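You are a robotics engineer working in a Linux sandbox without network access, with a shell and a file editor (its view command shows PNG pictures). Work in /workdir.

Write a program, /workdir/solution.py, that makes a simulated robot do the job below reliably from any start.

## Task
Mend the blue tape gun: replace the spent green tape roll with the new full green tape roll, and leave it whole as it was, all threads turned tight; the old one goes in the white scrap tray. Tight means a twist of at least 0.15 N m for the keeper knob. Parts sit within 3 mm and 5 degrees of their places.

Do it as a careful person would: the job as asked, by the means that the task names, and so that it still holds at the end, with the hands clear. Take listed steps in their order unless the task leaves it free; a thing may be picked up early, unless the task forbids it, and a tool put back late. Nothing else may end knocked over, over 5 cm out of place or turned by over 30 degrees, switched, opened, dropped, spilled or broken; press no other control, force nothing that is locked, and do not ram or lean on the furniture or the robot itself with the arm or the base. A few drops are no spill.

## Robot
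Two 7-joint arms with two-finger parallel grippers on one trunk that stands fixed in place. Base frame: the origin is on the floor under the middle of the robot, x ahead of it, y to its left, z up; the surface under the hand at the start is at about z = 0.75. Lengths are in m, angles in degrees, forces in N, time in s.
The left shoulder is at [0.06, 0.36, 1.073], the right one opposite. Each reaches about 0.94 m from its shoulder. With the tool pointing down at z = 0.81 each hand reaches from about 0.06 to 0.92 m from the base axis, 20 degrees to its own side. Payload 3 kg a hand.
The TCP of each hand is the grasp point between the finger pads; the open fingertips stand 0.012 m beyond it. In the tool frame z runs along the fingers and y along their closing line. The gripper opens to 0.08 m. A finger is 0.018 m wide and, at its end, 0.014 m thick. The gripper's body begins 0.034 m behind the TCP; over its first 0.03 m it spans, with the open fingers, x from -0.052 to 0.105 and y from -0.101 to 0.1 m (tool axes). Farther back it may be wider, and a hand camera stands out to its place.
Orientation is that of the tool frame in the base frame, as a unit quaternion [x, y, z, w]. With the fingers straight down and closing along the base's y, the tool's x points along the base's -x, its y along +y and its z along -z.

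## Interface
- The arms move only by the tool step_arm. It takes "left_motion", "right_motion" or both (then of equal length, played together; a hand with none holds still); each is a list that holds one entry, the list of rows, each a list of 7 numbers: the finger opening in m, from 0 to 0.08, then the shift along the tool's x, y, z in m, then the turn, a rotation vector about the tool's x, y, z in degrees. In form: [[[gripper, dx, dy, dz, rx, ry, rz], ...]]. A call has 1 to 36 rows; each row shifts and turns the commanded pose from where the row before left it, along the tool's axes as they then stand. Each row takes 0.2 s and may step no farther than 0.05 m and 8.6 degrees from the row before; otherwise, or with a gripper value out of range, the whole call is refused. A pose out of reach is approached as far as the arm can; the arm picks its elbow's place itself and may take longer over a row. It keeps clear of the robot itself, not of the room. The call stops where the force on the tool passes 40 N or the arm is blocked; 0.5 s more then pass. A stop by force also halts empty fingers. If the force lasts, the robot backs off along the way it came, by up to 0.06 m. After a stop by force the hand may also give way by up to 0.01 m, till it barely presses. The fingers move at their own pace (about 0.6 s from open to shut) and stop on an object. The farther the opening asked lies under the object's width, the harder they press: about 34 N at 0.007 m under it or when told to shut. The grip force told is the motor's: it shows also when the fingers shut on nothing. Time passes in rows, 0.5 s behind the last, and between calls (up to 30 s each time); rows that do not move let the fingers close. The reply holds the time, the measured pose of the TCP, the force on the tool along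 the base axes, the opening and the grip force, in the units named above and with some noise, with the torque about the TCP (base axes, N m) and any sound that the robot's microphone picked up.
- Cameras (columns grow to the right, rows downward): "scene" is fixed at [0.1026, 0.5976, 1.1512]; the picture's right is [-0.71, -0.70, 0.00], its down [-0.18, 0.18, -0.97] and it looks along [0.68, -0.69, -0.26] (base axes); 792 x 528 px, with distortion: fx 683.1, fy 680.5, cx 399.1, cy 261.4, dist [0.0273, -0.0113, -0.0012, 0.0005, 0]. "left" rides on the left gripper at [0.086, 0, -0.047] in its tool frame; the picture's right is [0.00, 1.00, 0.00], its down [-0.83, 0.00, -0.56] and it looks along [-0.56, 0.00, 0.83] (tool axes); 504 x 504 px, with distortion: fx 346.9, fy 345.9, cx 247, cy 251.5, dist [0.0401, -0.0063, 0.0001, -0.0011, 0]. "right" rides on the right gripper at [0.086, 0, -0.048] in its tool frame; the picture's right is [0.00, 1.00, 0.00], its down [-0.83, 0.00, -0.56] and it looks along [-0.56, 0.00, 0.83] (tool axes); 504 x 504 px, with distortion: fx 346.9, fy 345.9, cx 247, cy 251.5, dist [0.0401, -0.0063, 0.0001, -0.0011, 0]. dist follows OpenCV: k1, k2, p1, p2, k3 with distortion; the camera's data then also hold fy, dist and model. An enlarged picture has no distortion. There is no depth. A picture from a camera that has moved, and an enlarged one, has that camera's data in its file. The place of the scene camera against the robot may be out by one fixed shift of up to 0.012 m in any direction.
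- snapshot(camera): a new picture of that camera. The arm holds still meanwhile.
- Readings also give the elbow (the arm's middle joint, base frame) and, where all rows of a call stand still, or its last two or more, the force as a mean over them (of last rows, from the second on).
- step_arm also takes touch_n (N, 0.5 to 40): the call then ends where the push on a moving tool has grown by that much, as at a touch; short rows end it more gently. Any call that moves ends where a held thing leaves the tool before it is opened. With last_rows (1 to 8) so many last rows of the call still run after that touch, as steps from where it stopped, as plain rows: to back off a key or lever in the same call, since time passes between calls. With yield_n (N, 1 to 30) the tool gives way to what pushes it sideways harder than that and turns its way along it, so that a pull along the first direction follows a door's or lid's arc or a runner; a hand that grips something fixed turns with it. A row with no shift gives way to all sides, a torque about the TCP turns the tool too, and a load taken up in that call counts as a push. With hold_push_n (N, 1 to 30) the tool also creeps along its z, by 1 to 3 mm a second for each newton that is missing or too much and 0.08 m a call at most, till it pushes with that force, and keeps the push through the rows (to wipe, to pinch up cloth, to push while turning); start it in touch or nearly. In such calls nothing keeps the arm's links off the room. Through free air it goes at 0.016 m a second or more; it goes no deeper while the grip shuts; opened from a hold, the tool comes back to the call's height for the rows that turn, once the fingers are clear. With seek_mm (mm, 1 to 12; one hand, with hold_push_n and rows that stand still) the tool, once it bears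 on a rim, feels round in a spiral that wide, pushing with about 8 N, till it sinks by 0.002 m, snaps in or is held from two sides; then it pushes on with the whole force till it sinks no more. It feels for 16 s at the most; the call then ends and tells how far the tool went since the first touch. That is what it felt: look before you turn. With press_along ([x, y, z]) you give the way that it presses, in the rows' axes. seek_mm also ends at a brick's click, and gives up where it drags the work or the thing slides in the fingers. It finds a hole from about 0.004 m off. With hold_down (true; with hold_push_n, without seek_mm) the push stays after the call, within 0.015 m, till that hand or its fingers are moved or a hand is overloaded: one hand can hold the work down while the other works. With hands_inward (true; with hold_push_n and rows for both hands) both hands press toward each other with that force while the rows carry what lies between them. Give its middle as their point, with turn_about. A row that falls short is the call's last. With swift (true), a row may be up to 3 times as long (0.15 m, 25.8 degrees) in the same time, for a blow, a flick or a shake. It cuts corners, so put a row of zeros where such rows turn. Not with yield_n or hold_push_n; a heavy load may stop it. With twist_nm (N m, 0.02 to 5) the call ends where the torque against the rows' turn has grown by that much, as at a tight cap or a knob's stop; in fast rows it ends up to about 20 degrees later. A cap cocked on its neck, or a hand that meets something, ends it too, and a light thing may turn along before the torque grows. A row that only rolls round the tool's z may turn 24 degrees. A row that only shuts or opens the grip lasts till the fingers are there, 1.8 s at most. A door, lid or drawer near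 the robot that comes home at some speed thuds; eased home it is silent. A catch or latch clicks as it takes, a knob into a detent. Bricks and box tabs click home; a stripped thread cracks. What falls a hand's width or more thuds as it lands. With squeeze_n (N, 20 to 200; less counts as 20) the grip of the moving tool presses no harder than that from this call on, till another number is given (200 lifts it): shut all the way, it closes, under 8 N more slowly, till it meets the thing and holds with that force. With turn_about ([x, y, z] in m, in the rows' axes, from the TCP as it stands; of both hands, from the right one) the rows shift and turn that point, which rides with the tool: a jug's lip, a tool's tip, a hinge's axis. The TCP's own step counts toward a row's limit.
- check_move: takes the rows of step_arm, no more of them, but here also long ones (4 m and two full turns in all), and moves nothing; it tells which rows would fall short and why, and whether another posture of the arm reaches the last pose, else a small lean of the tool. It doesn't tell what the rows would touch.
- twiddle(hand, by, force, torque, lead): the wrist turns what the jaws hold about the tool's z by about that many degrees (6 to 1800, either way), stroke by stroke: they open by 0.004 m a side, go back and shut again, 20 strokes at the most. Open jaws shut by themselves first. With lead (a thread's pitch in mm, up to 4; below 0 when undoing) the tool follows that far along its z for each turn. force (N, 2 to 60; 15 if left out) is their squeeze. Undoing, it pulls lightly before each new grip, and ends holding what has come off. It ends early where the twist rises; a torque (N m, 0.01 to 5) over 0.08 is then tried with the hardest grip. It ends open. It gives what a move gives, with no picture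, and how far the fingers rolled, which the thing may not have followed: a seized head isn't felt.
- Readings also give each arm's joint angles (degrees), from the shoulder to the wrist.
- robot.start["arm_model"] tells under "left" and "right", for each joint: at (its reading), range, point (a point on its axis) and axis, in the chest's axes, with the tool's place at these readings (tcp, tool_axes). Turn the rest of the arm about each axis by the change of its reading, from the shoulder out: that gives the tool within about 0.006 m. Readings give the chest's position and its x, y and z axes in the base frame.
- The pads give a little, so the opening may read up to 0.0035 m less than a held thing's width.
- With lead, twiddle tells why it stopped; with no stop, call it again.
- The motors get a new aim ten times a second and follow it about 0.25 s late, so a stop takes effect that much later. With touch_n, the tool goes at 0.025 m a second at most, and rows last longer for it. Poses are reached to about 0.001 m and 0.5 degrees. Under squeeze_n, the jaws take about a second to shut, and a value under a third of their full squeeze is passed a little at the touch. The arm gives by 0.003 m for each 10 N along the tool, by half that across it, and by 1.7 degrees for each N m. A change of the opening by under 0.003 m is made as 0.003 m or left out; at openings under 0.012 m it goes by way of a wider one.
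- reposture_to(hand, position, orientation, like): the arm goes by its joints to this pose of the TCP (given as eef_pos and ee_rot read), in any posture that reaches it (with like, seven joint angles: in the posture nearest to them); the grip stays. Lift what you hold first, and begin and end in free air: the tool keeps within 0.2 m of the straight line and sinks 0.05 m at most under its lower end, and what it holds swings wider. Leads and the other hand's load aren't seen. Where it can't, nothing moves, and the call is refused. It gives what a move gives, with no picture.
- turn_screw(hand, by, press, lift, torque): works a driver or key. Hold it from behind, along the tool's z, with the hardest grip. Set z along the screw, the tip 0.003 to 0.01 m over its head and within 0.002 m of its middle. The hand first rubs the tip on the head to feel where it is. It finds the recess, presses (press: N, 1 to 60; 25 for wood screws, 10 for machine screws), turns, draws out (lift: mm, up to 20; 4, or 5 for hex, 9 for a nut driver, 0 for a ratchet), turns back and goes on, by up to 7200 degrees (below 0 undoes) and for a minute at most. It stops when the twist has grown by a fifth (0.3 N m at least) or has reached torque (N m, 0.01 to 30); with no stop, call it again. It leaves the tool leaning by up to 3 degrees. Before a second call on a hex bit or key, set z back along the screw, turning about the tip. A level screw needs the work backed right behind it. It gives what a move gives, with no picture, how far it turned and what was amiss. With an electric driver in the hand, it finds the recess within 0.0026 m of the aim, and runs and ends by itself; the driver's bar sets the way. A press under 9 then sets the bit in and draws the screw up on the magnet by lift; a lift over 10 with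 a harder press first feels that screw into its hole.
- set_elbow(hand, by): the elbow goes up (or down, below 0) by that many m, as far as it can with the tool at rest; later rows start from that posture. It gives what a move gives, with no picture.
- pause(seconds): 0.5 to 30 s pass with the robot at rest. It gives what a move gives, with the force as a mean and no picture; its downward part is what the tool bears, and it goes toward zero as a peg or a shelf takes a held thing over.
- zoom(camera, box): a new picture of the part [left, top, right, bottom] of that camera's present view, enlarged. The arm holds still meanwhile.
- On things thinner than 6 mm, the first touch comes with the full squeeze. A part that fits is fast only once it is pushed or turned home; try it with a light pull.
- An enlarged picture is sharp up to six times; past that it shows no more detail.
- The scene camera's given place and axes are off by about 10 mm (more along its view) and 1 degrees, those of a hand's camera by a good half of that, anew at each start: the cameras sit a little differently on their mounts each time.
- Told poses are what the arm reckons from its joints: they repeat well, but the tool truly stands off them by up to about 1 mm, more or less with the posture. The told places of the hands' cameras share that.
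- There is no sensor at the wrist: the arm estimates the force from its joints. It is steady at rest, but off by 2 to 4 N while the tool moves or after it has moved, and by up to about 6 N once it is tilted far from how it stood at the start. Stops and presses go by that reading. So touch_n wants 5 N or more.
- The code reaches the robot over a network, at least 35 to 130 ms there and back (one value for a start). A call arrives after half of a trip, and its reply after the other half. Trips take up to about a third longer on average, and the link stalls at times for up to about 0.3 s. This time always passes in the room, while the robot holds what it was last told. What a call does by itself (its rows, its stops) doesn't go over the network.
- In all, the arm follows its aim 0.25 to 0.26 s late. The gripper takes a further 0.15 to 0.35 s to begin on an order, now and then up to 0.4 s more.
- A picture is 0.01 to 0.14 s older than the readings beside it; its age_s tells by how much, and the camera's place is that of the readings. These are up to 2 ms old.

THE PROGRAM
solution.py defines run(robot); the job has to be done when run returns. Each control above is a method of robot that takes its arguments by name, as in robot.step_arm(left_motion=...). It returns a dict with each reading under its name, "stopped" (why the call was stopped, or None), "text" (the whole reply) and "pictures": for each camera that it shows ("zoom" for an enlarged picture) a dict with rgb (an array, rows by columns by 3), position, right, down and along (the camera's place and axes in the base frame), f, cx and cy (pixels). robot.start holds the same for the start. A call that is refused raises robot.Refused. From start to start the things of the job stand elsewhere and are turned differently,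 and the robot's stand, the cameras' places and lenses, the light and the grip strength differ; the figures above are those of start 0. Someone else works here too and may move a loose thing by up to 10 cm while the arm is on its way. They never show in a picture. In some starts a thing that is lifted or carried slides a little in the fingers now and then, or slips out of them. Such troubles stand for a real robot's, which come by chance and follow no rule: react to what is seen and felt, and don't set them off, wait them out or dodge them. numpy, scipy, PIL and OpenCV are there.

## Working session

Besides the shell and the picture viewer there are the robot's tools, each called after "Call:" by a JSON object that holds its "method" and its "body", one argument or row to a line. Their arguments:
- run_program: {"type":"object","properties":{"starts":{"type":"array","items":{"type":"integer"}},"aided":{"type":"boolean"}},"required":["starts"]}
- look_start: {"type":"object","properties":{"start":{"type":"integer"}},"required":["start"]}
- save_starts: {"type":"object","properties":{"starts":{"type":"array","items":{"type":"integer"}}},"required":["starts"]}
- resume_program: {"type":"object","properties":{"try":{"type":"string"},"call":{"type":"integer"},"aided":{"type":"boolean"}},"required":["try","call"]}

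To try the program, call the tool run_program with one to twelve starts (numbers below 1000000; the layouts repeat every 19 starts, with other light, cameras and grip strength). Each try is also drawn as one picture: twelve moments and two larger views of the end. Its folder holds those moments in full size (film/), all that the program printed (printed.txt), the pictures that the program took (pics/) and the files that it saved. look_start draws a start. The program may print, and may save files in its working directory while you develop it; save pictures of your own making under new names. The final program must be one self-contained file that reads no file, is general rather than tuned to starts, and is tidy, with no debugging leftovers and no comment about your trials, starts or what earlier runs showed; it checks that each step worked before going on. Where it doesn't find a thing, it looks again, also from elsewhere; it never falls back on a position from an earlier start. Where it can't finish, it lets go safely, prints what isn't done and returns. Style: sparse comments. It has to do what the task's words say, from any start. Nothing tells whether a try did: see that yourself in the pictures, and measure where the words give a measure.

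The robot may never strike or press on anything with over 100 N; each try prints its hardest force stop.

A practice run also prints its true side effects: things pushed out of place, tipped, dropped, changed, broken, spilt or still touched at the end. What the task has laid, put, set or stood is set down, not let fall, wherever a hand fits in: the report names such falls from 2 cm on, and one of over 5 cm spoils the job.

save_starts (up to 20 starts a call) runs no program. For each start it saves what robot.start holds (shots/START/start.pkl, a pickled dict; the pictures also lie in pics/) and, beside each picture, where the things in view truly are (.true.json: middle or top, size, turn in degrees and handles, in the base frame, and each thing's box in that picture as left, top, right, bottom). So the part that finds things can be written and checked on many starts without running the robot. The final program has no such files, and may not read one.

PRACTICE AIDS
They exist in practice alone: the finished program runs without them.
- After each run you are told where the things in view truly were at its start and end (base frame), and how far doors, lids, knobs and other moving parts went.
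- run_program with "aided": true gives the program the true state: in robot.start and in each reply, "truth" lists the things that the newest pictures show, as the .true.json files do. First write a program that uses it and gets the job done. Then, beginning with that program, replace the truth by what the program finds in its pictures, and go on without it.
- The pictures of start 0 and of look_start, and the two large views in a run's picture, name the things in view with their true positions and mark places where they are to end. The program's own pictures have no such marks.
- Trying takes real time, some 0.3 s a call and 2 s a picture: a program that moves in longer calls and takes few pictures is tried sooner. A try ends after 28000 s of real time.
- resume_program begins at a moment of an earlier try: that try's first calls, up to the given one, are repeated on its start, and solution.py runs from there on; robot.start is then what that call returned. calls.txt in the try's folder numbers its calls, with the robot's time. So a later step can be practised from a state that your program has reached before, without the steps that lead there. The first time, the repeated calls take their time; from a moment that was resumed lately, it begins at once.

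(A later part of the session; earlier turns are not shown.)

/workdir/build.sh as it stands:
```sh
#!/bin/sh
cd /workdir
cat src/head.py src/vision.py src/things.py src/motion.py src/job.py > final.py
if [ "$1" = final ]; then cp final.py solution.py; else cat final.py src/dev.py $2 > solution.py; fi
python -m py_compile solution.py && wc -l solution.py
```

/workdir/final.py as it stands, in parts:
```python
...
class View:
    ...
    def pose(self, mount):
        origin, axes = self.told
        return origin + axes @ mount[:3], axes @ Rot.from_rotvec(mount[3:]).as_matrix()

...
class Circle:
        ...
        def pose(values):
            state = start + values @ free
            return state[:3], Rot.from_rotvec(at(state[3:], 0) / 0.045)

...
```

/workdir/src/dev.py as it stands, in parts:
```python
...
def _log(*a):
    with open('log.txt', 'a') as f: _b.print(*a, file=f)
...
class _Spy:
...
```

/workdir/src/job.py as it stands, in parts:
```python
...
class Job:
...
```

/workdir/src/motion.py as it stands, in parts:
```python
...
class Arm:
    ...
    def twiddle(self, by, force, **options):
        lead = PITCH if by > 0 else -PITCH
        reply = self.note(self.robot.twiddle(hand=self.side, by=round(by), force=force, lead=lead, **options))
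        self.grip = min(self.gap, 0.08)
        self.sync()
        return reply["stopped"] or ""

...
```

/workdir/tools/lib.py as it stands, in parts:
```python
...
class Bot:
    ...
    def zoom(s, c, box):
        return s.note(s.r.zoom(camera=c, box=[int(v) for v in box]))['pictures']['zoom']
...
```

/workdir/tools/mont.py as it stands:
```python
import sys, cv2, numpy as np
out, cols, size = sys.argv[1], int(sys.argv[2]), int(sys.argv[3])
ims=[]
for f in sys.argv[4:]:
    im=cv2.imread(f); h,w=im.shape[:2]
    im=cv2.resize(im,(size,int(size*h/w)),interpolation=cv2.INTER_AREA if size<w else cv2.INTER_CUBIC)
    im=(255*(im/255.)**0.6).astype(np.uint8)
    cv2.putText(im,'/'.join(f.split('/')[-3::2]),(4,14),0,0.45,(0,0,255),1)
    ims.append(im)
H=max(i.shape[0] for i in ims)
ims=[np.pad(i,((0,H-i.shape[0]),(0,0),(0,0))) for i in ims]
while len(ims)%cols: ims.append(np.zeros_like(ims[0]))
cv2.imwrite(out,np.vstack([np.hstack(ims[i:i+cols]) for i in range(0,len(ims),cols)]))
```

Call:
{"method": "run_program", "body": {
  "starts": [41,42,43,45,46,48],
  "aided": true
}}

```text
start 41: the program ran to its end; ended at 321 s after 102 calls; force stops 0; side effects: none; picture: runs/016_start41/film.png
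truly, at the start (base frame, m): blue tape gun middle [0.686, -0.08, 0.792], turned -91.0 degrees; full green tape roll middle [0.75, 0.281, 0.774], turned -75.0 degrees; keeper knob middle [0.647, -0.146, 0.822], turned -91.0 degrees; spent green tape roll middle [0.647, -0.146, 0.787], turned -91.0 degrees; white scrap tray top [0.622, -0.357, 0.754], turned -115.0 degrees; ball of used tape middle [0.578, 0.135, 0.762], turned 10.0 degrees; ball of used tape middle [0.632, 0.225, 0.762], turned -40.0 degrees; ball of used tape middle [0.552, 0.285, 0.762], turned -90.0 degrees; white scrap tray middle [0.622, -0.357, 0.767], turned -115.0 degrees; marker pen middle [0.565, 0.02, 0.759], turned -86.0 degrees; empty tape core middle [0.588, 0.39, 0.774], turned -50.0 degrees; tape middle [0.894, -0.263, 0.774], turned to 0.0 degrees (shut 0.0, open 75.0)
truly, at the end (base frame, m): blue tape gun middle [0.682, -0.085, 0.792], turned -95.0 degrees; full green tape roll middle [0.75, 0.281, 0.774], turned -75.0 degrees; keeper knob middle [0.437, -0.192, 0.76], turned -141.0 degrees; spent green tape roll middle [0.623, -0.172, 0.8], turned -97.0 degrees; white scrap tray top [0.622, -0.357, 0.754], turned -115.0 degrees; empty tape core middle [0.588, 0.39, 0.774], turned -50.0 degrees; ball of used tape middle [0.552, 0.285, 0.762], turned -90.0 degrees; ball of used tape middle [0.632, 0.225, 0.762], turned -40.0 degrees; white scrap tray middle [0.622, -0.357, 0.767], turned -115.0 degrees; ball of used tape middle [0.578, 0.135, 0.762], turned 10.0 degrees; half used brown tape roll middle [0.597, 0.645, 0.774], turned -90.0 degrees
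truly, parts that move: tape turns from 0 (shut) to 75 (open) degrees: 0 at the start, 0 to 0 on the way, 0 at the end; tape turns from 0 (shut) to 75 (open) degrees: 0 at the start, 0 to 0 on the way, 0 at the end; tape turns from 0 (shut) to 75 (open) degrees: 0 at the start, 0 to 0 on the way, 0 at the end; tape gun brake nut turns from 0 (shut) to 180 (open) degrees: 0 at the start, 0 to 0 on the way, 0 at the end; tape turns from 0 (shut) to 75 (open) degrees: 0 at the start, 0 to 0 on the way, 0 at the end; tape turns from 0 (shut) to 75 (open) degrees: 0 at the start, 0 to 0 on the way, 0 at the end; tape turns from 0 (shut) to 75 (open) degrees: 0 at the start, 0 to 0 on the way, 0 at the end; tape turns from 0 (shut) to 75 (open) degrees: 0 at the start, 0 to 0 on the way, 0 at the end
Stopped: the spent roll is nowhere to be seen. Not done: put the spent roll in the scrap tray; put the full roll on the hub; screw the keeper knob on tight.

start 42: the program ran to its end; ended at 606 s after 197 calls; force stops 0; side effects: none; picture: runs/016_start42/film.png
truly, at the start (base frame, m): blue tape gun middle [0.7, 0.057, 0.792], turned -89.0 degrees; full green tape roll middle [0.778, 0.301, 0.774], turned 22.0 degrees; keeper knob middle [0.664, -0.011, 0.822], turned -89.0 degrees; spent green tape roll middle [0.664, -0.011, 0.787], turned -89.0 degrees; white scrap tray top [0.583, -0.268, 0.754], turned -73.0 degrees; ball of used tape middle [0.632, 0.275, 0.762], turned -40.0 degrees; ball of used tape middle [0.578, 0.185, 0.762], turned 10.0 degrees; ball of used tape middle [0.552, 0.335, 0.762], turned -90.0 degrees; marker pen middle [0.565, 0.07, 0.759], turned -86.0 degrees; empty tape core middle [0.588, 0.44, 0.774], turned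 -50.0 degrees; white scrap tray middle [0.583, -0.268, 0.767], turned -73.0 degrees; tape middle [0.893, -0.226, 0.774], turned to 0.0 degrees (shut 0.0, open 75.0); tape middle [0.901, -0.249, 0.774], turned to 0.0 degrees (shut 0.0, open 75.0); tape middle [0.909, -0.259, 0.774], turned to 0.0 degrees (shut 0.0, open 75.0)
truly, at the end (base frame, m): blue tape gun middle [0.689, 0.045, 0.792], turned -94.0 degrees; full green tape roll middle [0.646, -0.019, 0.787], turned -15.0 degrees; keeper knob middle [0.646, -0.02, 0.822], turned -150.0 degrees; spent green tape roll middle [0.59, -0.27, 0.778], turned -93.0 degrees; white scrap tray top [0.583, -0.268, 0.754], turned -73.0 degrees; empty tape core middle [0.588, 0.44, 0.774], turned -50.0 degrees; ball of used tape middle [0.552, 0.335, 0.762], turned -90.0 degrees; ball of used tape middle [0.632, 0.275, 0.762], turned -40.0 degrees; ball of used tape middle [0.578, 0.185, 0.762], turned 10.0 degrees; white scrap tray middle [0.583, -0.268, 0.767], turned -73.0 degrees; marker pen middle [0.565, 0.07, 0.759], turned -86.0 degrees
truly, parts that move: tape turns from 0 (shut) to 75 (open) degrees: 0 at the start, 0 to 0 on the way, 0 at the end; tape turns from 0 (shut) to 75 (open) degrees: 0 at the start, 0 to 0 on the way, 0 at the end; tape turns from 0 (shut) to 75 (open) degrees: 0 at the start, 0 to 0 on the way, 0 at the end; tape turns from 0 (shut) to 75 (open) degrees: 0 at the start, 0 to 0 on the way, 0 at the end; tape turns from 0 (shut) to 75 (open) degrees: 0 at the start, 0 to 0 on the way, 0 at the end; tape turns from 0 (shut) to 75 (open) degrees: 0 at the start, 0 to 0 on the way, 0 at the end; tape turns from 0 (shut) to 75 (open) degrees: 0 at the start, 0 to 0 on the way, 0 at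 the end; tape turns from 0 (shut) to 75 (open) degrees: 0 at the start, 0 to 0 on the way, 0 at the end

start 43: the program ran to its end; ended at 621 s after 191 calls; force stops 1, the hardest at 40 N; side effects: none; picture: runs/016_start43/film.png
truly, at the start (base frame, m): blue tape gun middle [0.654, 0.039, 0.792], turned -90.0 degrees; full green tape roll middle [0.715, 0.376, 0.774], turned 27.0 degrees; keeper knob middle [0.616, -0.029, 0.822], turned -90.0 degrees; spent green tape roll middle [0.616, -0.029, 0.787], turned -90.0 degrees; white scrap tray top [0.529, -0.249, 0.754], turned -72.0 degrees; ball of used tape middle [0.528, 0.235, 0.762], turned 10.0 degrees; marker pen middle [0.515, 0.12, 0.759], turned -86.0 degrees; white scrap tray middle [0.529, -0.249, 0.767], turned -72.0 degrees; ball of used tape middle [0.582, 0.325, 0.762], turned -40.0 degrees; ball of used tape middle [0.502, 0.385, 0.762], turned -90.0 degrees; empty tape core middle [0.538, 0.49, 0.774], turned -50.0 degrees; tape middle [0.851, -0.199, 0.774], turned to 0.0 degrees (shut 0.0, open 75.0); tape middle [0.843, -0.176, 0.774], turned to 0.0 degrees (shut 0.0, open 75.0); tape middle [0.844, -0.163, 0.774], turned to 0.0 degrees (shut 0.0, open 75.0); tape middle [0.87, -0.215, 0.774], turned to 0.0 degrees (shut 0.0, open 75.0); tape middle [0.849, -0.152, 0.774], turned to 0.0 degrees (shut 0.0, open 75.0)
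truly, at the end (base frame, m): blue tape gun middle [0.655, 0.033, 0.792], turned -89.0 degrees; full green tape roll middle [0.619, -0.035, 0.787], turned -26.0 degrees; keeper knob middle [0.619, -0.035, 0.822], turned -143.0 degrees; spent green tape roll middle [0.538, -0.25, 0.778], turned -89.0 degrees; white scrap tray top [0.529, -0.249, 0.754], turned -72.0 degrees; ball of used tape middle [0.502, 0.385, 0.762], turned -90.0 degrees; empty tape core middle [0.538, 0.49, 0.774], turned -50.0 degrees; ball of used tape middle [0.582, 0.325, 0.762], turned -40.0 degrees; ball of used tape middle [0.528, 0.235, 0.762], turned 10.0 degrees; white scrap tray middle [0.529, -0.249, 0.767], turned -72.0 degrees; marker pen middle [0.515, 0.12, 0.759], turned -86.0 degrees
truly, parts that move: tape turns from 0 (shut) to 75 (open) degrees: 0 at the start, 0 to 0 on the way, 0 at the end; tape turns from 0 (shut) to 75 (open) degrees: 0 at the start, 0 to 0 on the way, 0 at the end; tape turns from 0 (shut) to 75 (open) degrees: 0 at the start, 0 to 0 on the way, 0 at the end; tape turns from 0 (shut) to 75 (open) degrees: 0 at the start, 0 to 0 on the way, 0 at the end; tape turns from 0 (shut) to 75 (open) degrees: 0 at the start, 0 to 0 on the way, 0 at the end; tape turns from 0 (shut) to 75 (open) degrees: 0 at the start, 0 to 0 on the way, 0 at the end; tape turns from 0 (shut) to 75 (open) degrees: 0 at the start, 0 to 0 on the way, 0 at the end; tape turns from 0 (shut) to 75 (open) degrees: 0 at the start, 0 to 0 on the way, 0 at the end

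start 45: the program ran to its end; ended at 594 s after 187 calls; force stops 0; side effects: none; picture: runs/016_start45/film.png
truly, at the start (base frame, m): blue tape gun middle [0.655, -0.132, 0.792], turned -89.0 degrees; full green tape roll middle [0.762, 0.247, 0.774], turned 145.0 degrees; keeper knob middle [0.618, -0.2, 0.822], turned -89.0 degrees; spent green tape roll middle [0.618, -0.2, 0.787], turned -89.0 degrees; white scrap tray top [0.566, -0.391, 0.754], turned -75.0 degrees; white scrap tray middle [0.566, -0.391, 0.767], turned -75.0 degrees; ball of used tape middle [0.528, 0.085, 0.762], turned 10.0 degrees; marker pen middle [0.515, -0.03, 0.759], turned -86.0 degrees; ball of used tape middle [0.502, 0.235, 0.762], turned -90.0 degrees; ball of used tape middle [0.582, 0.175, 0.762], turned -40.0 degrees; empty tape core middle [0.538, 0.34, 0.774], turned -50.0 degrees
truly, at the end (base frame, m): blue tape gun middle [0.648, -0.142, 0.792], turned -94.0 degrees; full green tape roll middle [0.606, -0.207, 0.787], turned 113.0 degrees; keeper knob middle [0.605, -0.207, 0.822], turned -160.0 degrees; spent green tape roll middle [0.572, -0.393, 0.778], turned -90.0 degrees; white scrap tray top [0.566, -0.391, 0.754], turned -75.0 degrees; empty tape core middle [0.538, 0.34, 0.774], turned -50.0 degrees; ball of used tape middle [0.502, 0.235, 0.762], turned -90.0 degrees; white scrap tray middle [0.566, -0.391, 0.767], turned -75.0 degrees; half used brown tape roll middle [0.547, 0.595, 0.774], turned -90.0 degrees; ball of used tape middle [0.582, 0.175, 0.762], turned -40.0 degrees; ball of used tape middle [0.528, 0.085, 0.762], turned 10.0 degrees
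truly, parts that move: tape turns from 0 (shut) to 75 (open) degrees: 0 at the start, 0 to 0 on the way, 0 at the end; tape turns from 0 (shut) to 75 (open) degrees: 0 at the start, 0 to 0 on the way, 0 at the end; tape turns from 0 (shut) to 75 (open) degrees: 0 at the start, 0 to 0 on the way, 0 at the end; tape turns from 0 (shut) to 75 (open) degrees: 0 at the start, 0 to 0 on the way, 0 at the end; tape turns from 0 (shut) to 75 (open) degrees: 0 at the start, 0 to 0 on the way, 0 at the end; tape turns from 0 (shut) to 75 (open) degrees: 0 at the start, 0 to 0 on the way, 0 at the end; tape turns from 0 (shut) to 75 (open) degrees: 0 at the start, 0 to 0 on the way, 0 at the end; tape turns from 0 (shut) to 75 (open) degrees: 0 at the start, 0 to 0 on the way, 0 at the end

start 46: the program ran to its end; ended at 606 s after 203 calls; force stops 0; side effects: none; picture: runs/016_start46/film.png
truly, at the start (base frame, m): blue tape gun middle [0.703, -0.039, 0.792], turned -88.0 degrees; full green tape roll middle [0.733, 0.27, 0.774], turned -7.0 degrees; keeper knob middle [0.667, -0.107, 0.822], turned -88.0 degrees; spent green tape roll middle [0.667, -0.107, 0.787], turned -88.0 degrees; white scrap tray top [0.582, -0.308, 0.754], turned -113.0 degrees; ball of used tape middle [0.578, 0.185, 0.762], turned 10.0 degrees; ball of used tape middle [0.632, 0.275, 0.762], turned -40.0 degrees; white scrap tray middle [0.582, -0.308, 0.767], turned -113.0 degrees; ball of used tape middle [0.552, 0.335, 0.762], turned -90.0 degrees; marker pen middle [0.565, 0.07, 0.759], turned -86.0 degrees; empty tape core middle [0.588, 0.44, 0.774], turned -50.0 degrees; tape middle [0.893, -0.226, 0.774], turned to 0.0 degrees (shut 0.0, open 75.0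); tape middle [0.895, -0.238, 0.774], turned to 0.0 degrees (shut 0.0, open 75.0); tape middle [0.894, -0.213, 0.774], turned to 0.0 degrees (shut 0.0, open 75.0); tape middle [0.899, -0.201, 0.774], turned to 0.0 degrees (shut 0.0, open 75.0); tape middle [0.909, -0.259, 0.774], turned to 0.0 degrees (shut 0.0, open 75.0)
truly, at the end (base frame, m): blue tape gun middle [0.695, -0.044, 0.792], turned -93.0 degrees; full green tape roll middle [0.653, -0.109, 0.787], turned -48.0 degrees; keeper knob middle [0.654, -0.109, 0.822], turned -159.0 degrees; spent green tape roll middle [0.589, -0.306, 0.778], turned -92.0 degrees; white scrap tray top [0.582, -0.308, 0.754], turned -113.0 degrees; ball of used tape middle [0.552, 0.335, 0.762], turned -90.0 degrees; empty tape core middle [0.588, 0.44, 0.774], turned -50.0 degrees; ball of used tape middle [0.632, 0.275, 0.762], turned -40.0 degrees; ball of used tape middle [0.578, 0.185, 0.762], turned 10.0 degrees; white scrap tray middle [0.582, -0.308, 0.767], turned -113.0 degrees; marker pen middle [0.565, 0.07, 0.759], turned -86.0 degrees
truly, parts that move: tape turns from 0 (shut) to 75 (open) degrees: 0 at the start, 0 to 0 on the way, 0 at the end; tape turns from 0 (shut) to 75 (open) degrees: 0 at the start, 0 to 0 on the way, 0 at the end; tape turns from 0 (shut) to 75 (open) degrees: 0 at the start, 0 to 0 on the way, 0 at the end; tape turns from 0 (shut) to 75 (open) degrees: 0 at the start, 0 to 0 on the way, 0 at the end; tape turns from 0 (shut) to 75 (open) degrees: 0 at the start, 0 to 0 on the way, 0 at the end; tape turns from 0 (shut) to 75 (open) degrees: 0 at the start, 0 to 0 on the way, 0 at the end; tape turns from 0 (shut) to 75 (open) degrees: 0 at the start, 0 to 0 on the way,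 0 at the end; tape turns from 0 (shut) to 75 (open) degrees: 0 at the start, 0 to 0 on the way, 0 at the end

start 48: the program ran to its end; ended at 691 s after 264 calls; force stops 0; side effects: none; picture: runs/016_start48/film.png
truly, at the start (base frame, m): blue tape gun middle [0.706, -0.043, 0.792], turned -89.0 degrees; full green tape roll middle [0.799, 0.297, 0.774], turned -135.0 degrees; keeper knob middle [0.669, -0.111, 0.822], turned -89.0 degrees; spent green tape roll middle [0.669, -0.111, 0.787], turned -89.0 degrees; white scrap tray top [0.586, -0.293, 0.754], turned -94.0 degrees; ball of used tape middle [0.632, 0.225, 0.762], turned -40.0 degrees; ball of used tape middle [0.578, 0.135, 0.762], turned 10.0 degrees; white scrap tray middle [0.586, -0.293, 0.767], turned -94.0 degrees; ball of used tape middle [0.552, 0.285, 0.762], turned -90.0 degrees; marker pen middle [0.565, 0.02, 0.759], turned -86.0 degrees; empty tape core middle [0.588, 0.39, 0.774], turned -50.0 degrees; tape middle [0.893, -0.276, 0.774], turned to 0.0 degrees (shut 0.0, open 75.0); tape middle [0.894, -0.263, 0.774], turned to 0.0 degrees (shut 0.0, open 75.0); tape middle [0.899, -0.252, 0.774], turned to 0.0 degrees (shut 0.0, open 75.0); tape middle [0.907, -0.242, 0.774], turned to 0.0 degrees (shut 0.0, open 75.0); tape middle [0.92, -0.315, 0.774], turned to 0.0 degrees (shut 0.0, open 75.0)
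truly, at the end (base frame, m): blue tape gun middle [0.698, -0.053, 0.792], turned -91.0 degrees; full green tape roll middle [0.659, -0.119, 0.787], turned -178.0 degrees; keeper knob middle [0.659, -0.12, 0.822], turned -162.0 degrees; spent green tape roll middle [0.589, -0.294, 0.778], turned -91.0 degrees; empty tape core middle [0.588, 0.39, 0.774], turned -50.0 degrees; ball of used tape middle [0.552, 0.285, 0.762], turned -90.0 degrees; ball of used tape middle [0.632, 0.225, 0.762], turned -40.0 degrees; white scrap tray middle [0.586, -0.293, 0.767], turned -94.0 degrees; ball of used tape middle [0.578, 0.135, 0.762], turned 10.0 degrees; half used brown tape roll middle [0.597, 0.645, 0.774], turned -90.0 degrees
truly, parts that move: tape turns from 0 (shut) to 75 (open) degrees: 0 at the start, 0 to 0 on the way, 0 at the end; tape turns from 0 (shut) to 75 (open) degrees: 0 at the start, 0 to 0 on the way, 0 at the end; tape turns from 0 (shut) to 75 (open) degrees: 0 at the start, 0 to 0 on the way, 0 at the end; tape turns from 0 (shut) to 75 (open) degrees: 0 at the start, 0 to 0 on the way, 0 at the end; tape turns from 0 (shut) to 75 (open) degrees: 0 at the start, 0 to 0 on the way, 0 at the end; tape turns from 0 (shut) to 75 (open) degrees: 0 at the start, 0 to 0 on the way, 0 at the end; tape turns from 0 (shut) to 75 (open) degrees: 0 at the start, 0 to 0 on the way, 0 at the end; tape turns from 0 (shut) to 75 (open) degrees: 0 at the start, 0 to 0 on the way, 0 at the end
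```

```bash
cd /workdir && cat > tools/lg.sh <<'E'
#!/bin/bash
# lg.sh run from to
grep -v match /workdir/runs/$1/log.txt | awk -v a=$2 -v b=$3 '/^ *[0-9]+ /{n=$1} n>=a && n<=b' | sed -E 's/; the commanded pose[^]]*\]/]/; s/Mz [-0-9.]* //; s/stopped in row/row/; s/the force on the tool changed by as much as was asked/touch/; s/\[[a-z_]+\/([a-z_\/]+)\]/[\1]/; s/ +/ /g' | cut -c1-${4:-230}
E
chmod +x tools/lg.sh; tools/lg.sh 016_start41 64 78; n=$(grep -n "40 N\|passed\|blocked" runs/016_start43/log.txt | head -1 | cut -d: -f2 | awk '{print $1}'); echo; echo $n; tools/lg.sh 016_start43 $((n-6)) $((n+6)) 330
```

```text
 64 r step t=263.8 [ 0.5991 -0.149 0.8435] F [ 0.1 -0.6 1.1] gap 0.0199 0.0 [pick]
 65 r step t=265.9 [ 0.5997 -0.1488 0.8036] F [0.4 0.2 2.4] gap 0.0199 0.1 {'touch_n': 6} [pick]
 66 r step t=267.5 [ 0.5997 -0.1485 0.8039] F [0.3 1.3 2.6] gap 0.0039 31.8 [pick]
 67 r step t=269.4 [ 0.5995 -0.1487 0.8835] F [-0.4 -0.4 -0.4] gap 0.0039 32.0 [pick]
 68 r step t=270.7 [ 0.5924 -0.2204 0.8837] F [ 0.3 -0.3 -0.4] gap 0.0 25.2 ['row 4 (right hand): the held thing left the tool] [carry]
 69 r step t=272.2 [ 0.5921 -0.2206 0.8835] F [ 0.1 -0.3 -0.2] gap 0.0199 0.1 [carry/still_holds/let_go]
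 70 r step t=275.6 [ 0.5486 -0.3562 1.0004] F [-1.2 0.5 -0.4] gap 0.0199 0.1 [search]
 71 look right [search] B[.682 -.085 .792]0@-94 F[.75 .281 .774]0 K[.437 -.192 .76]0@-141 S[.623 -.172 .8]37 W[.622 -.357 .767]0
 72 look right [scrap_spent_roll] B[.682 -.085 .792]0@-94 F[.75 .281 .774]0 K[.437 -.192 .76]0@-141 S[.623 -.172 .8]37 W[.622 -.357 .767]0
 73 r step t=279.2 [ 0.6378 -0.1504 0.8851] F [-1.1 -2. 0.5] gap 0.048 0.0 [sight/sight_hub]
 74 r step t=279.9 [ 0.6381 -0.1507 0.8752] F [-0.3 -1.2 0. ] gap 0.048 0.1 [sight/sight_hub]
 75 look right [sight/sight_hub] B[.682 -.085 .792]0@-95 F[.75 .281 .774]0 K[.437 -.192 .76]0@-141 S[.623 -.172 .8]37 W[.622 -.357 .767]0
 76 l step t=281.6 [0.6974 0.0291 0.7895] F [ 2.3 -1.2 -2.7] gap 0.08 0.1 [sight/sight_hub/release_gun]
 77 l step t=283.3 [0.6969 0.0287 0.8857] F [ 2.6 1.7 -2.8] gap 0.08 0.2 [sight/sight_hub/release_gun]
 78 l step t=287.0 [0.4788 0.3793 1.0514] F [ 2.7 -1.5 -2. ] gap 0.08 0.1 [sight/sight_hub/release_gun]

155
149 r step t=417.3 [ 0.6157 -0.037 0.8362] F [3.9 4.7 7.8] gap 0.0288 24.4 {'hold_push_n': 8, 'seek_mm': 5} ['the right tool went since the first touch: [0.0028, -0.0058, -0.0048]'] [set_on_stud]
150 r twid t=476.7 [ 0.6166 -0.0381 0.834 ] F [-0.5 -0.9 0.7] gap 0.0667 0.1 {'by': 1800, 'force': 20, 'lead': 1.25, 'torque': 0.27} ['fingers rolled: 900.0', 'strokes: 6'] [tighten]
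151 r step t=482.3 [ 0.6123 -0.0328 0.8758] F [ 0.1 -0.7 -0.8] gap 0.0478 0.1 [tighten/grip_knob/sight/sight_hub]
152 look right [tighten/grip_knob/sight/sight_hub] B[.652 .03 .792]0@-88 F[.617 -.038 .787]0 K[.616 -.038 .826]0@46 S[.538 -.25 .778]0 W[.529 -.249 .767]0
 circle chroma [ 0.6149 -0.0371 0.8184] share 0.90 slant 0.0
153 r step t=483.4 [ 0.6145 -0.0379 0.8594] F [-0.8 0.1 0.3] gap 0.0478 0.0 [tighten/grip_knob]
154 r step t=485.0 [ 0.6142 -0.0385 0.8345] F [-0.7 -0.3 1.9] gap 0.0478 0.0 {'touch_n': 6} [tighten/grip_knob]
155 r twid t=520.4 [ 0.6156 -0.0355 0.832 ] F [ 0.6 -0.5 0.8] gap 0.0446 0.2 {'by': 1000, 'force': 20, 'lead': 1.25, 'torque': 0.27} ['stops so far: 1, the hardest at 40 N', 'stopped: the force on the tool passed its limit at 40 N (the readings are from after the stop)] [tighten]
156 r step t=521.7 [ 0.6147 -0.0376 0.8755] F [-0.1 -0.4 -0.1] gap 0.0478 0.0 ['stops so far: 1, the hardest at 40 N'] [tighten/grip_knob/sight/sight_hub]
157 look right [tighten/grip_knob/sight/sight_hub] B[.657 .034 .792]0@-87 F[.624 -.035 .787]0 K[.622 -.035 .824]0@-136 S[.538 -.25 .778]0 W[.529 -.249 .767]0
 circle chroma [ 0.6216 -0.0342 0.8169] share 0.90 slant 0.0
158 r step t=522.7 [ 0.6212 -0.0352 0.8748] F [-1.1 -1. -0.4] gap 0.0478 0.0 ['stops so far: 1, the hardest at 40 N'] [tighten/grip_knob/sight/sight_hub]
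159 look right [tighten/grip_knob/sight/sight_hub] B[.657 .034 .792]0@-87 F[.624 -.035 .787]0 K[.622 -.035 .824]0@-136 S[.538 -.25 .778]0 W[.529 -.249 .767]0
 circle chroma [ 0.6214 -0.0343 0.817 ] share 0.93 slant 0.0
160 r step t=523.7 [ 0.6213 -0.0346 0.8571] F [-1.3 0.7 1.6] gap 0.0478 0.1 ['stops so far: 1, the hardest at 40 N'] [tighten/grip_knob]
161 r step t=525.3 [ 0.6212 -0.0349 0.8319] F [ 0.6 -0.3 0.5] gap 0.0478 0.1 {'touch_n': 6} ['stops so far: 1, the hardest at 40 N'] [tighten/grip_knob]
```

```bash
cd /workdir && python tools/mont.py view/m41.png 2 504 runs/016_start41/d071_right.png runs/016_start41/d075_right.png; tools/lg.sh 016_start43 144 149 300;  tools/lg.sh 016_start43 162 185 200; grep -l "left the tool" runs/*/log.txt; grep -h "left the tool" runs/*/log.txt | cut -c1-250
```

```text
144 r step t=395.2 [ 0.5129 -0.0538 0.8851] F [-0.4 -0.4 0.1] gap 0.0288 24.2 [set_on_stud/carry]
145 look right [set_on_stud/sits_square] B[.65 .034 .792]0@-89 F[.613 -.033 .787]0 K[.513 -.056 .878]0@-131 S[.538 -.25 .778]0 W[.529 -.249 .767]0
 circle chroma [ 0.5123 -0.0542 0.8706] share 0.74 slant 1.2
 circle chroma [ 0.5122 -0.0529 0.8707] share 0.65 slant 5.6
 circle chroma [ 0.5123 -0.0542 0.8706] share 0.75 slant 1.2
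 sits_square True [0.0004 0.0006 0.0145]
146 r step t=397.6 [ 0.6126 -0.0317 0.8857] F [-0.7 -1.1 0.3] gap 0.0288 23.9 [set_on_stud/carry]
147 r step t=398.6 [ 0.6126 -0.0317 0.8536] F [-0.5 0.4 -0.9] gap 0.0288 23.5 [set_on_stud]
148 r step t=400.1 [ 0.6129 -0.0308 0.8412] F [ 0.4 -0.2 -0.2] gap 0.0288 24.2 {'touch_n': 6} ["row 3 (right hand): touch] [set_on_stud]
149 r step t=417.3 [ 0.6157 -0.037 0.8362] F [3.9 4.7 7.8] gap 0.0288 24.4 {'hold_push_n': 8, 'seek_mm': 5} ['the right tool went since the first touch: [0.0028, -0.0058, -0.0048]'] [set_on_stud]
162 r twid t=565.7 [ 0.6213 -0.0362 0.8296] F [ 1.2 -0.5 -0.5] gap 0.0446 0.2 {'by': 570, 'force': 20, 'lead': 1.25, 'torque': 0.27} ['stops so far: 1, the hardest at 40 N', 'fingers rolled: 570.0', '
163 r step t=567.7 [ 0.6203 -0.0338 0.8755] F [ 0.4 0. -0.7] gap 0.0478 0.1 ['stops so far: 1, the hardest at 40 N'] [tighten/grip_knob/sight/sight_hub]
164 look right [tighten/grip_knob/sight/sight_hub] B[.656 .033 .792]0@-87 F[.623 -.036 .787]0 K[.622 -.036 .823]0@15 S[.538 -.25 .778]0 W[.529 -.249 .767]0
 circle chroma [ 0.6209 -0.0353 0.8149] share 0.94 slant 0.0
165 r step t=568.7 [ 0.62 -0.0346 0.8556] F [-1.2 -0.2 0.8] gap 0.0478 0.0 ['stops so far: 1, the hardest at 40 N'] [tighten/grip_knob]
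166 r step t=570.3 [ 0.62 -0.035 0.8307] F [-0.5 0.4 1.1] gap 0.0478 0.2 {'touch_n': 6} ['stops so far: 1, the hardest at 40 N'] [tighten/grip_knob]
167 r step t=572.3 [ 0.6202 -0.0354 0.8305] F [ 0.8 -0.3 1.1] gap 0.0478 0.1 ['stops so far: 1, the hardest at 40 N'] [tighten/snug]
168 r step t=573.9 [ 0.6201 -0.0355 0.8307] F [-1.6 -1.9 2.5] gap 0.0288 23.6 {'squeeze_n': 28} ['stops so far: 1, the hardest at 40 N'] [tighten/snug]
169 r step t=578.4 [ 0.6201 -0.0351 0.8304] F [-1.2 -1.5 1.8] gap 0.0288 23.8 {'twist_nm': 0.27} ['stops so far: 1, the hardest at 40 N'] [tighten/snug]
170 r step t=579.9 [ 0.62 -0.0351 0.8304] F [-1.1 -0.8 1. ] gap 0.0418 0.0 ['stops so far: 1, the hardest at 40 N'] [tighten/snug]
171 r step t=582.7 [ 0.62 -0.0348 0.8304] F [-0.8 0.5 0.7] gap 0.0418 0.1 ['stops so far: 1, the hardest at 40 N'] [tighten/snug]
172 r step t=584.3 [ 0.6197 -0.0353 0.8303] F [-1.2 0.5 0.8] gap 0.0288 24.0 {'squeeze_n': 28} ['stops so far: 1, the hardest at 40 N'] [tighten/snug]
173 r step t=589.5 [ 0.6199 -0.0351 0.8301] F [-1.3 -1.1 -0.6] gap 0.0288 24.4 {'twist_nm': 0.27} ['stops so far: 1, the hardest at 40 N'] [tighten/snug]
174 r step t=591.1 [ 0.6198 -0.0351 0.8301] F [-0.8 -0.2 -0.5] gap 0.0418 0.0 ['stops so far: 1, the hardest at 40 N'] [tighten/snug]
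175 r step t=593.9 [ 0.6197 -0.0353 0.8305] F [-0.7 -0.8 0.2] gap 0.0418 0.0 ['stops so far: 1, the hardest at 40 N'] [tighten/snug]
176 r step t=595.5 [ 0.6195 -0.0355 0.8306] F [0.1 0.5 0.3] gap 0.0288 24.1 {'squeeze_n': 28} ['stops so far: 1, the hardest at 40 N'] [tighten/snug]
177 r step t=598.2 [ 0.6198 -0.0353 0.8304] F [ 1.1 -2.1 0.2] gap 0.0288 23.5 {'twist_nm': 0.27} ['stops so far: 1, the hardest at 40 N', 'row 11 (right hand): the torque grew by the amount asked] [ti
178 r step t=600.0 [ 0.6196 -0.035 0.8304] F [ 0. -0.8 0. ] gap 0.0418 0.1 ['stops so far: 1, the hardest at 40 N'] [tighten/snug]
179 r step t=602.2 [ 0.6197 -0.0351 0.8305] F [ 0.7 -0.3 0.8] gap 0.0418 0.0 ['stops so far: 1, the hardest at 40 N'] [tighten/snug]
180 r step t=603.6 [ 0.6196 -0.035 0.8306] F [-0.6 -1.1 2.6] gap 0.0293 23.8 {'squeeze_n': 28} ['stops so far: 1, the hardest at 40 N'] [tighten/snug]
181 r step t=604.9 [ 0.6193 -0.035 0.8306] F [0.5 0.6 1. ] gap 0.0288 24.5 {'twist_nm': 0.27} ['stops so far: 1, the hardest at 40 N', 'row 3 (right hand): the torque grew by the amount asked] [tighte
182 r step t=605.7 [ 0.6178 -0.0341 0.8305] F [-3.6 -1. 0.8] gap 0.0288 24.0 ['stops so far: 1, the hardest at 40 N'] [tighten/snug]
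183 r step t=607.6 [ 0.618 -0.0343 0.8306] F [0.5 0.2 0. ] gap 0.048 0.1 {'squeeze_n': 200} ['stops so far: 1, the hardest at 40 N'] [tighten/snug]
184 r step t=608.7 [ 0.6202 -0.0349 0.8748] F [ 0.2 -1.1 0.5] gap 0.048 0.1 ['stops so far: 1, the hardest at 40 N'] [tighten/sight/sight_hub]
185 look right [tighten/sight/sight_hub] B[.655 .033 .792]0@-89 F[.619 -.035 .787]0 K[.619 -.035 .822]0@-143 S[.538 -.25 .778]0 W[.529 -.249 .767]0
 circle chroma [ 0.6179 -0.034 0.8143] share 0.97 slant 0.0
runs/010_start25/log.txt
runs/016_start41/log.txt
 72 r step t=615.5 [ 0.4158 -0.2899  0.8856] F [ 1.8 -1.4  1.3] Mz 0.08 gap 0.0 0.1  ['heard: thud', 'stopped in row 15 (right hand): the held thing left the tool; the commanded pose is now the measured one'] [remove_knob/put_aside/carry]
 68 r step t=270.7 [ 0.5924 -0.2204  0.8837] F [ 0.3 -0.3 -0.4] Mz -0.12 gap 0.0 25.2  ['stopped in row 4 (right hand): the held thing left the tool; the commanded pose is now the measured one'] [scrap_spent_roll/carry]
```

View /workdir/view/m41.png

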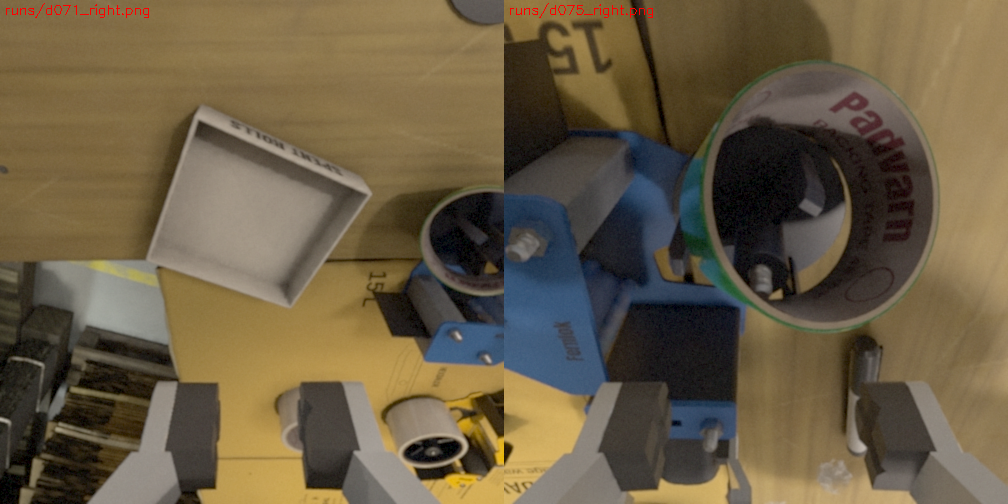

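```bash
cd /workdir && grep -h "twid" runs/016_start43/log.txt | sed -n 4,5p | cut -c1-420; cat > exp/a.py <<'E'
def run(robot):
    spy = _Spy(robot); job = Job(spy); R = job.right
    _log(robot.start['right_joint angles'], robot.start['left_joint angles'])
    r = spy.twiddle(hand='right', by=1000, force=20, lead=1.25, torque=0.27)
    _log(r['text'])
    spy.snapshot(camera='right')
    cv2.imwrite('scene_after.png', robot.zoom(camera='scene', box=[200, 100, 600, 400])['pictures']['zoom']['rgb'][..., ::-1])
E
./build.sh dev exp/a.py
```

```text
150 r twid t=476.7 [ 0.6166 -0.0381  0.834 ] F [-0.5 -0.9  0.7] Mz -0.09 gap 0.0667 0.1 {'by': 1800, 'force': 20, 'lead': 1.25, 'torque': 0.27} ['fingers rolled: 900.0', 'strokes: 6'] [refit_knob/tighten]
155 r twid t=520.4 [ 0.6156 -0.0355  0.832 ] F [ 0.6 -0.5  0.8] Mz -0.09 gap 0.0446 0.2 {'by': 1000, 'force': 20, 'lead': 1.25, 'torque': 0.27} ['stops so far: 1, the hardest at 40 N', 'stopped: the force on the tool passed its limit at 40 N (the readings are from after the stop); the commanded pose is now the measured one', 'fingers rolled: 540.0', 'strokes: 4'] [refit_knob/tighten]
1007 solution.py
```

Call:
{"method": "resume_program", "body": {
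  "try": "016_start43",
  "call": 154,
  "aided": true
}}

```text
start 43: the program crashed; ended at 485 s after 0 calls; force stops 0; side effects: rg gun is still touched; picture: runs/017_start43/film.png
truly, at the start (base frame, m): blue tape gun middle [0.654, 0.039, 0.792], turned -90.0 degrees; full green tape roll middle [0.715, 0.376, 0.774], turned 27.0 degrees; keeper knob middle [0.616, -0.029, 0.822], turned -90.0 degrees; spent green tape roll middle [0.616, -0.029, 0.787], turned -90.0 degrees; white scrap tray top [0.529, -0.249, 0.754], turned -72.0 degrees; ball of used tape middle [0.528, 0.235, 0.762], turned 10.0 degrees; marker pen middle [0.515, 0.12, 0.759], turned -86.0 degrees; white scrap tray middle [0.529, -0.249, 0.767], turned -72.0 degrees; ball of used tape middle [0.582, 0.325, 0.762], turned -40.0 degrees; ball of used tape middle [0.502, 0.385, 0.762], turned -90.0 degrees; empty tape core middle [0.538, 0.49, 0.774], turned -50.0 degrees; tape middle [0.851, -0.199, 0.774], turned to 0.0 degrees (shut 0.0, open 75.0); tape middle [0.843, -0.176, 0.774], turned to 0.0 degrees (shut 0.0, open 75.0); tape middle [0.844, -0.163, 0.774], turned to 0.0 degrees (shut 0.0, open 75.0); tape middle [0.87, -0.215, 0.774], turned to 0.0 degrees (shut 0.0, open 75.0); tape middle [0.849, -0.152, 0.774], turned to 0.0 degrees (shut 0.0, open 75.0)
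truly, at the end (base frame, m): blue tape gun middle [0.652, 0.031, 0.792], turned -88.0 degrees; full green tape roll middle [0.617, -0.037, 0.788], turned -17.0 degrees; keeper knob middle [0.616, -0.038, 0.826], turned 46.0 degrees; spent green tape roll middle [0.538, -0.25, 0.778], turned -89.0 degrees; marker pen middle [0.515, 0.12, 0.759], turned -86.0 degrees; ball of used tape middle [0.528, 0.235, 0.762], turned 10.0 degrees; ball of used tape middle [0.582, 0.325, 0.762], turned -40.0 degrees; tape gun middle [0.881, 0.079, 0.78], turned -48.0 degrees; white scrap tray middle [0.529, -0.249, 0.767], turned -72.0 degrees; tape middle [0.877, 0.013, 0.781], turned to 0.0 degrees (shut 0.0, open 75.0); tape middle [0.849, -0.152, 0.774], turned to 0.0 degrees (shut 0.0, open 75.0); tape middle [0.857, -0.142, 0.774], turned to 0.0 degrees (shut 0.0, open 75.0); tape middle [0.867, -0.134, 0.774], turned to 0.0 degrees (shut 0.0, open 75.0); ball of used tape middle [0.502, 0.385, 0.762], turned -90.0 degrees; tape gun brake nut middle [0.907, -0.019, 0.801], turned to 0.0 degrees (shut 0.0, open 180.0); nearly used up tape roll middle [0.907, -0.019, 0.782], turned -90.0 degrees
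truly, parts that move: tape turns from 0 (shut) to 75 (open) degrees: 0 at the start, 0 to 0 on the way, 0 at the end; tape turns from 0 (shut) to 75 (open) degrees: 0 at the start, 0 to 0 on the way, 0 at the end; tape turns from 0 (shut) to 75 (open) degrees: 0 at the start, 0 to 0 on the way, 0 at the end; tape turns from 0 (shut) to 75 (open) degrees: 0 at the start, 0 to 0 on the way, 0 at the end; tape turns from 0 (shut) to 75 (open) degrees: 0 at the start, 0 to 0 on the way, 0 at the end; tape turns from 0 (shut) to 75 (open) degrees: 0 at the start, 0 to 0 on the way, 0 at the end; tape turns from 0 (shut) to 75 (open) degrees: 0 at the start, 0 to 0 on the way, 0 at the end; tape turns from 0 (shut) to 75 (open) degrees: 0 at the start, 0 to 0 on the way, 0 at the end
Traceback (most recent call last):
  File "solution.py", line 1002, in run
    spy = _Spy(robot); job = Job(spy); R = job.right
                             ~~~^^^^^
  File "solution.py", line 983, in _init
    def _init(self, robot): _JOB.append(self); _job_init(self, robot)
                                               ~~~~~~~~~^^^^^^^^^^^^^
  File "solution.py", line 520, in __init__
    self.left, self.right = Arm(robot, "left"), Arm(robot, "right")
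                            ~~~^^^^^^^^^^^^^^^
  File "solution.py", line 386, in __init__
    self.mount, self.gains = np.zeros(6), colour_gains(robot.start["pictures"][side]["rgb"])
                                                       ~~~~~~~~~~~~~~~~~~~~~~~^^^^^^
KeyError: 'left'
```

```bash
cd /workdir && d=$(ls -d runs/*start43 | tail -1); echo $d; cut -c1-400 $d/log.txt; ls $d/film
```

```text
runs/017_start43
00_0s.png
01_12s.png
02_23s.png
03_43s.png
04_118s.png
05_192s.png
06_250s.png
07_280s.png
08_313s.png
09_369s.png
10_417s.png
11_485s.pngcut: runs/017_start43/log.txt: No such file or directory
```

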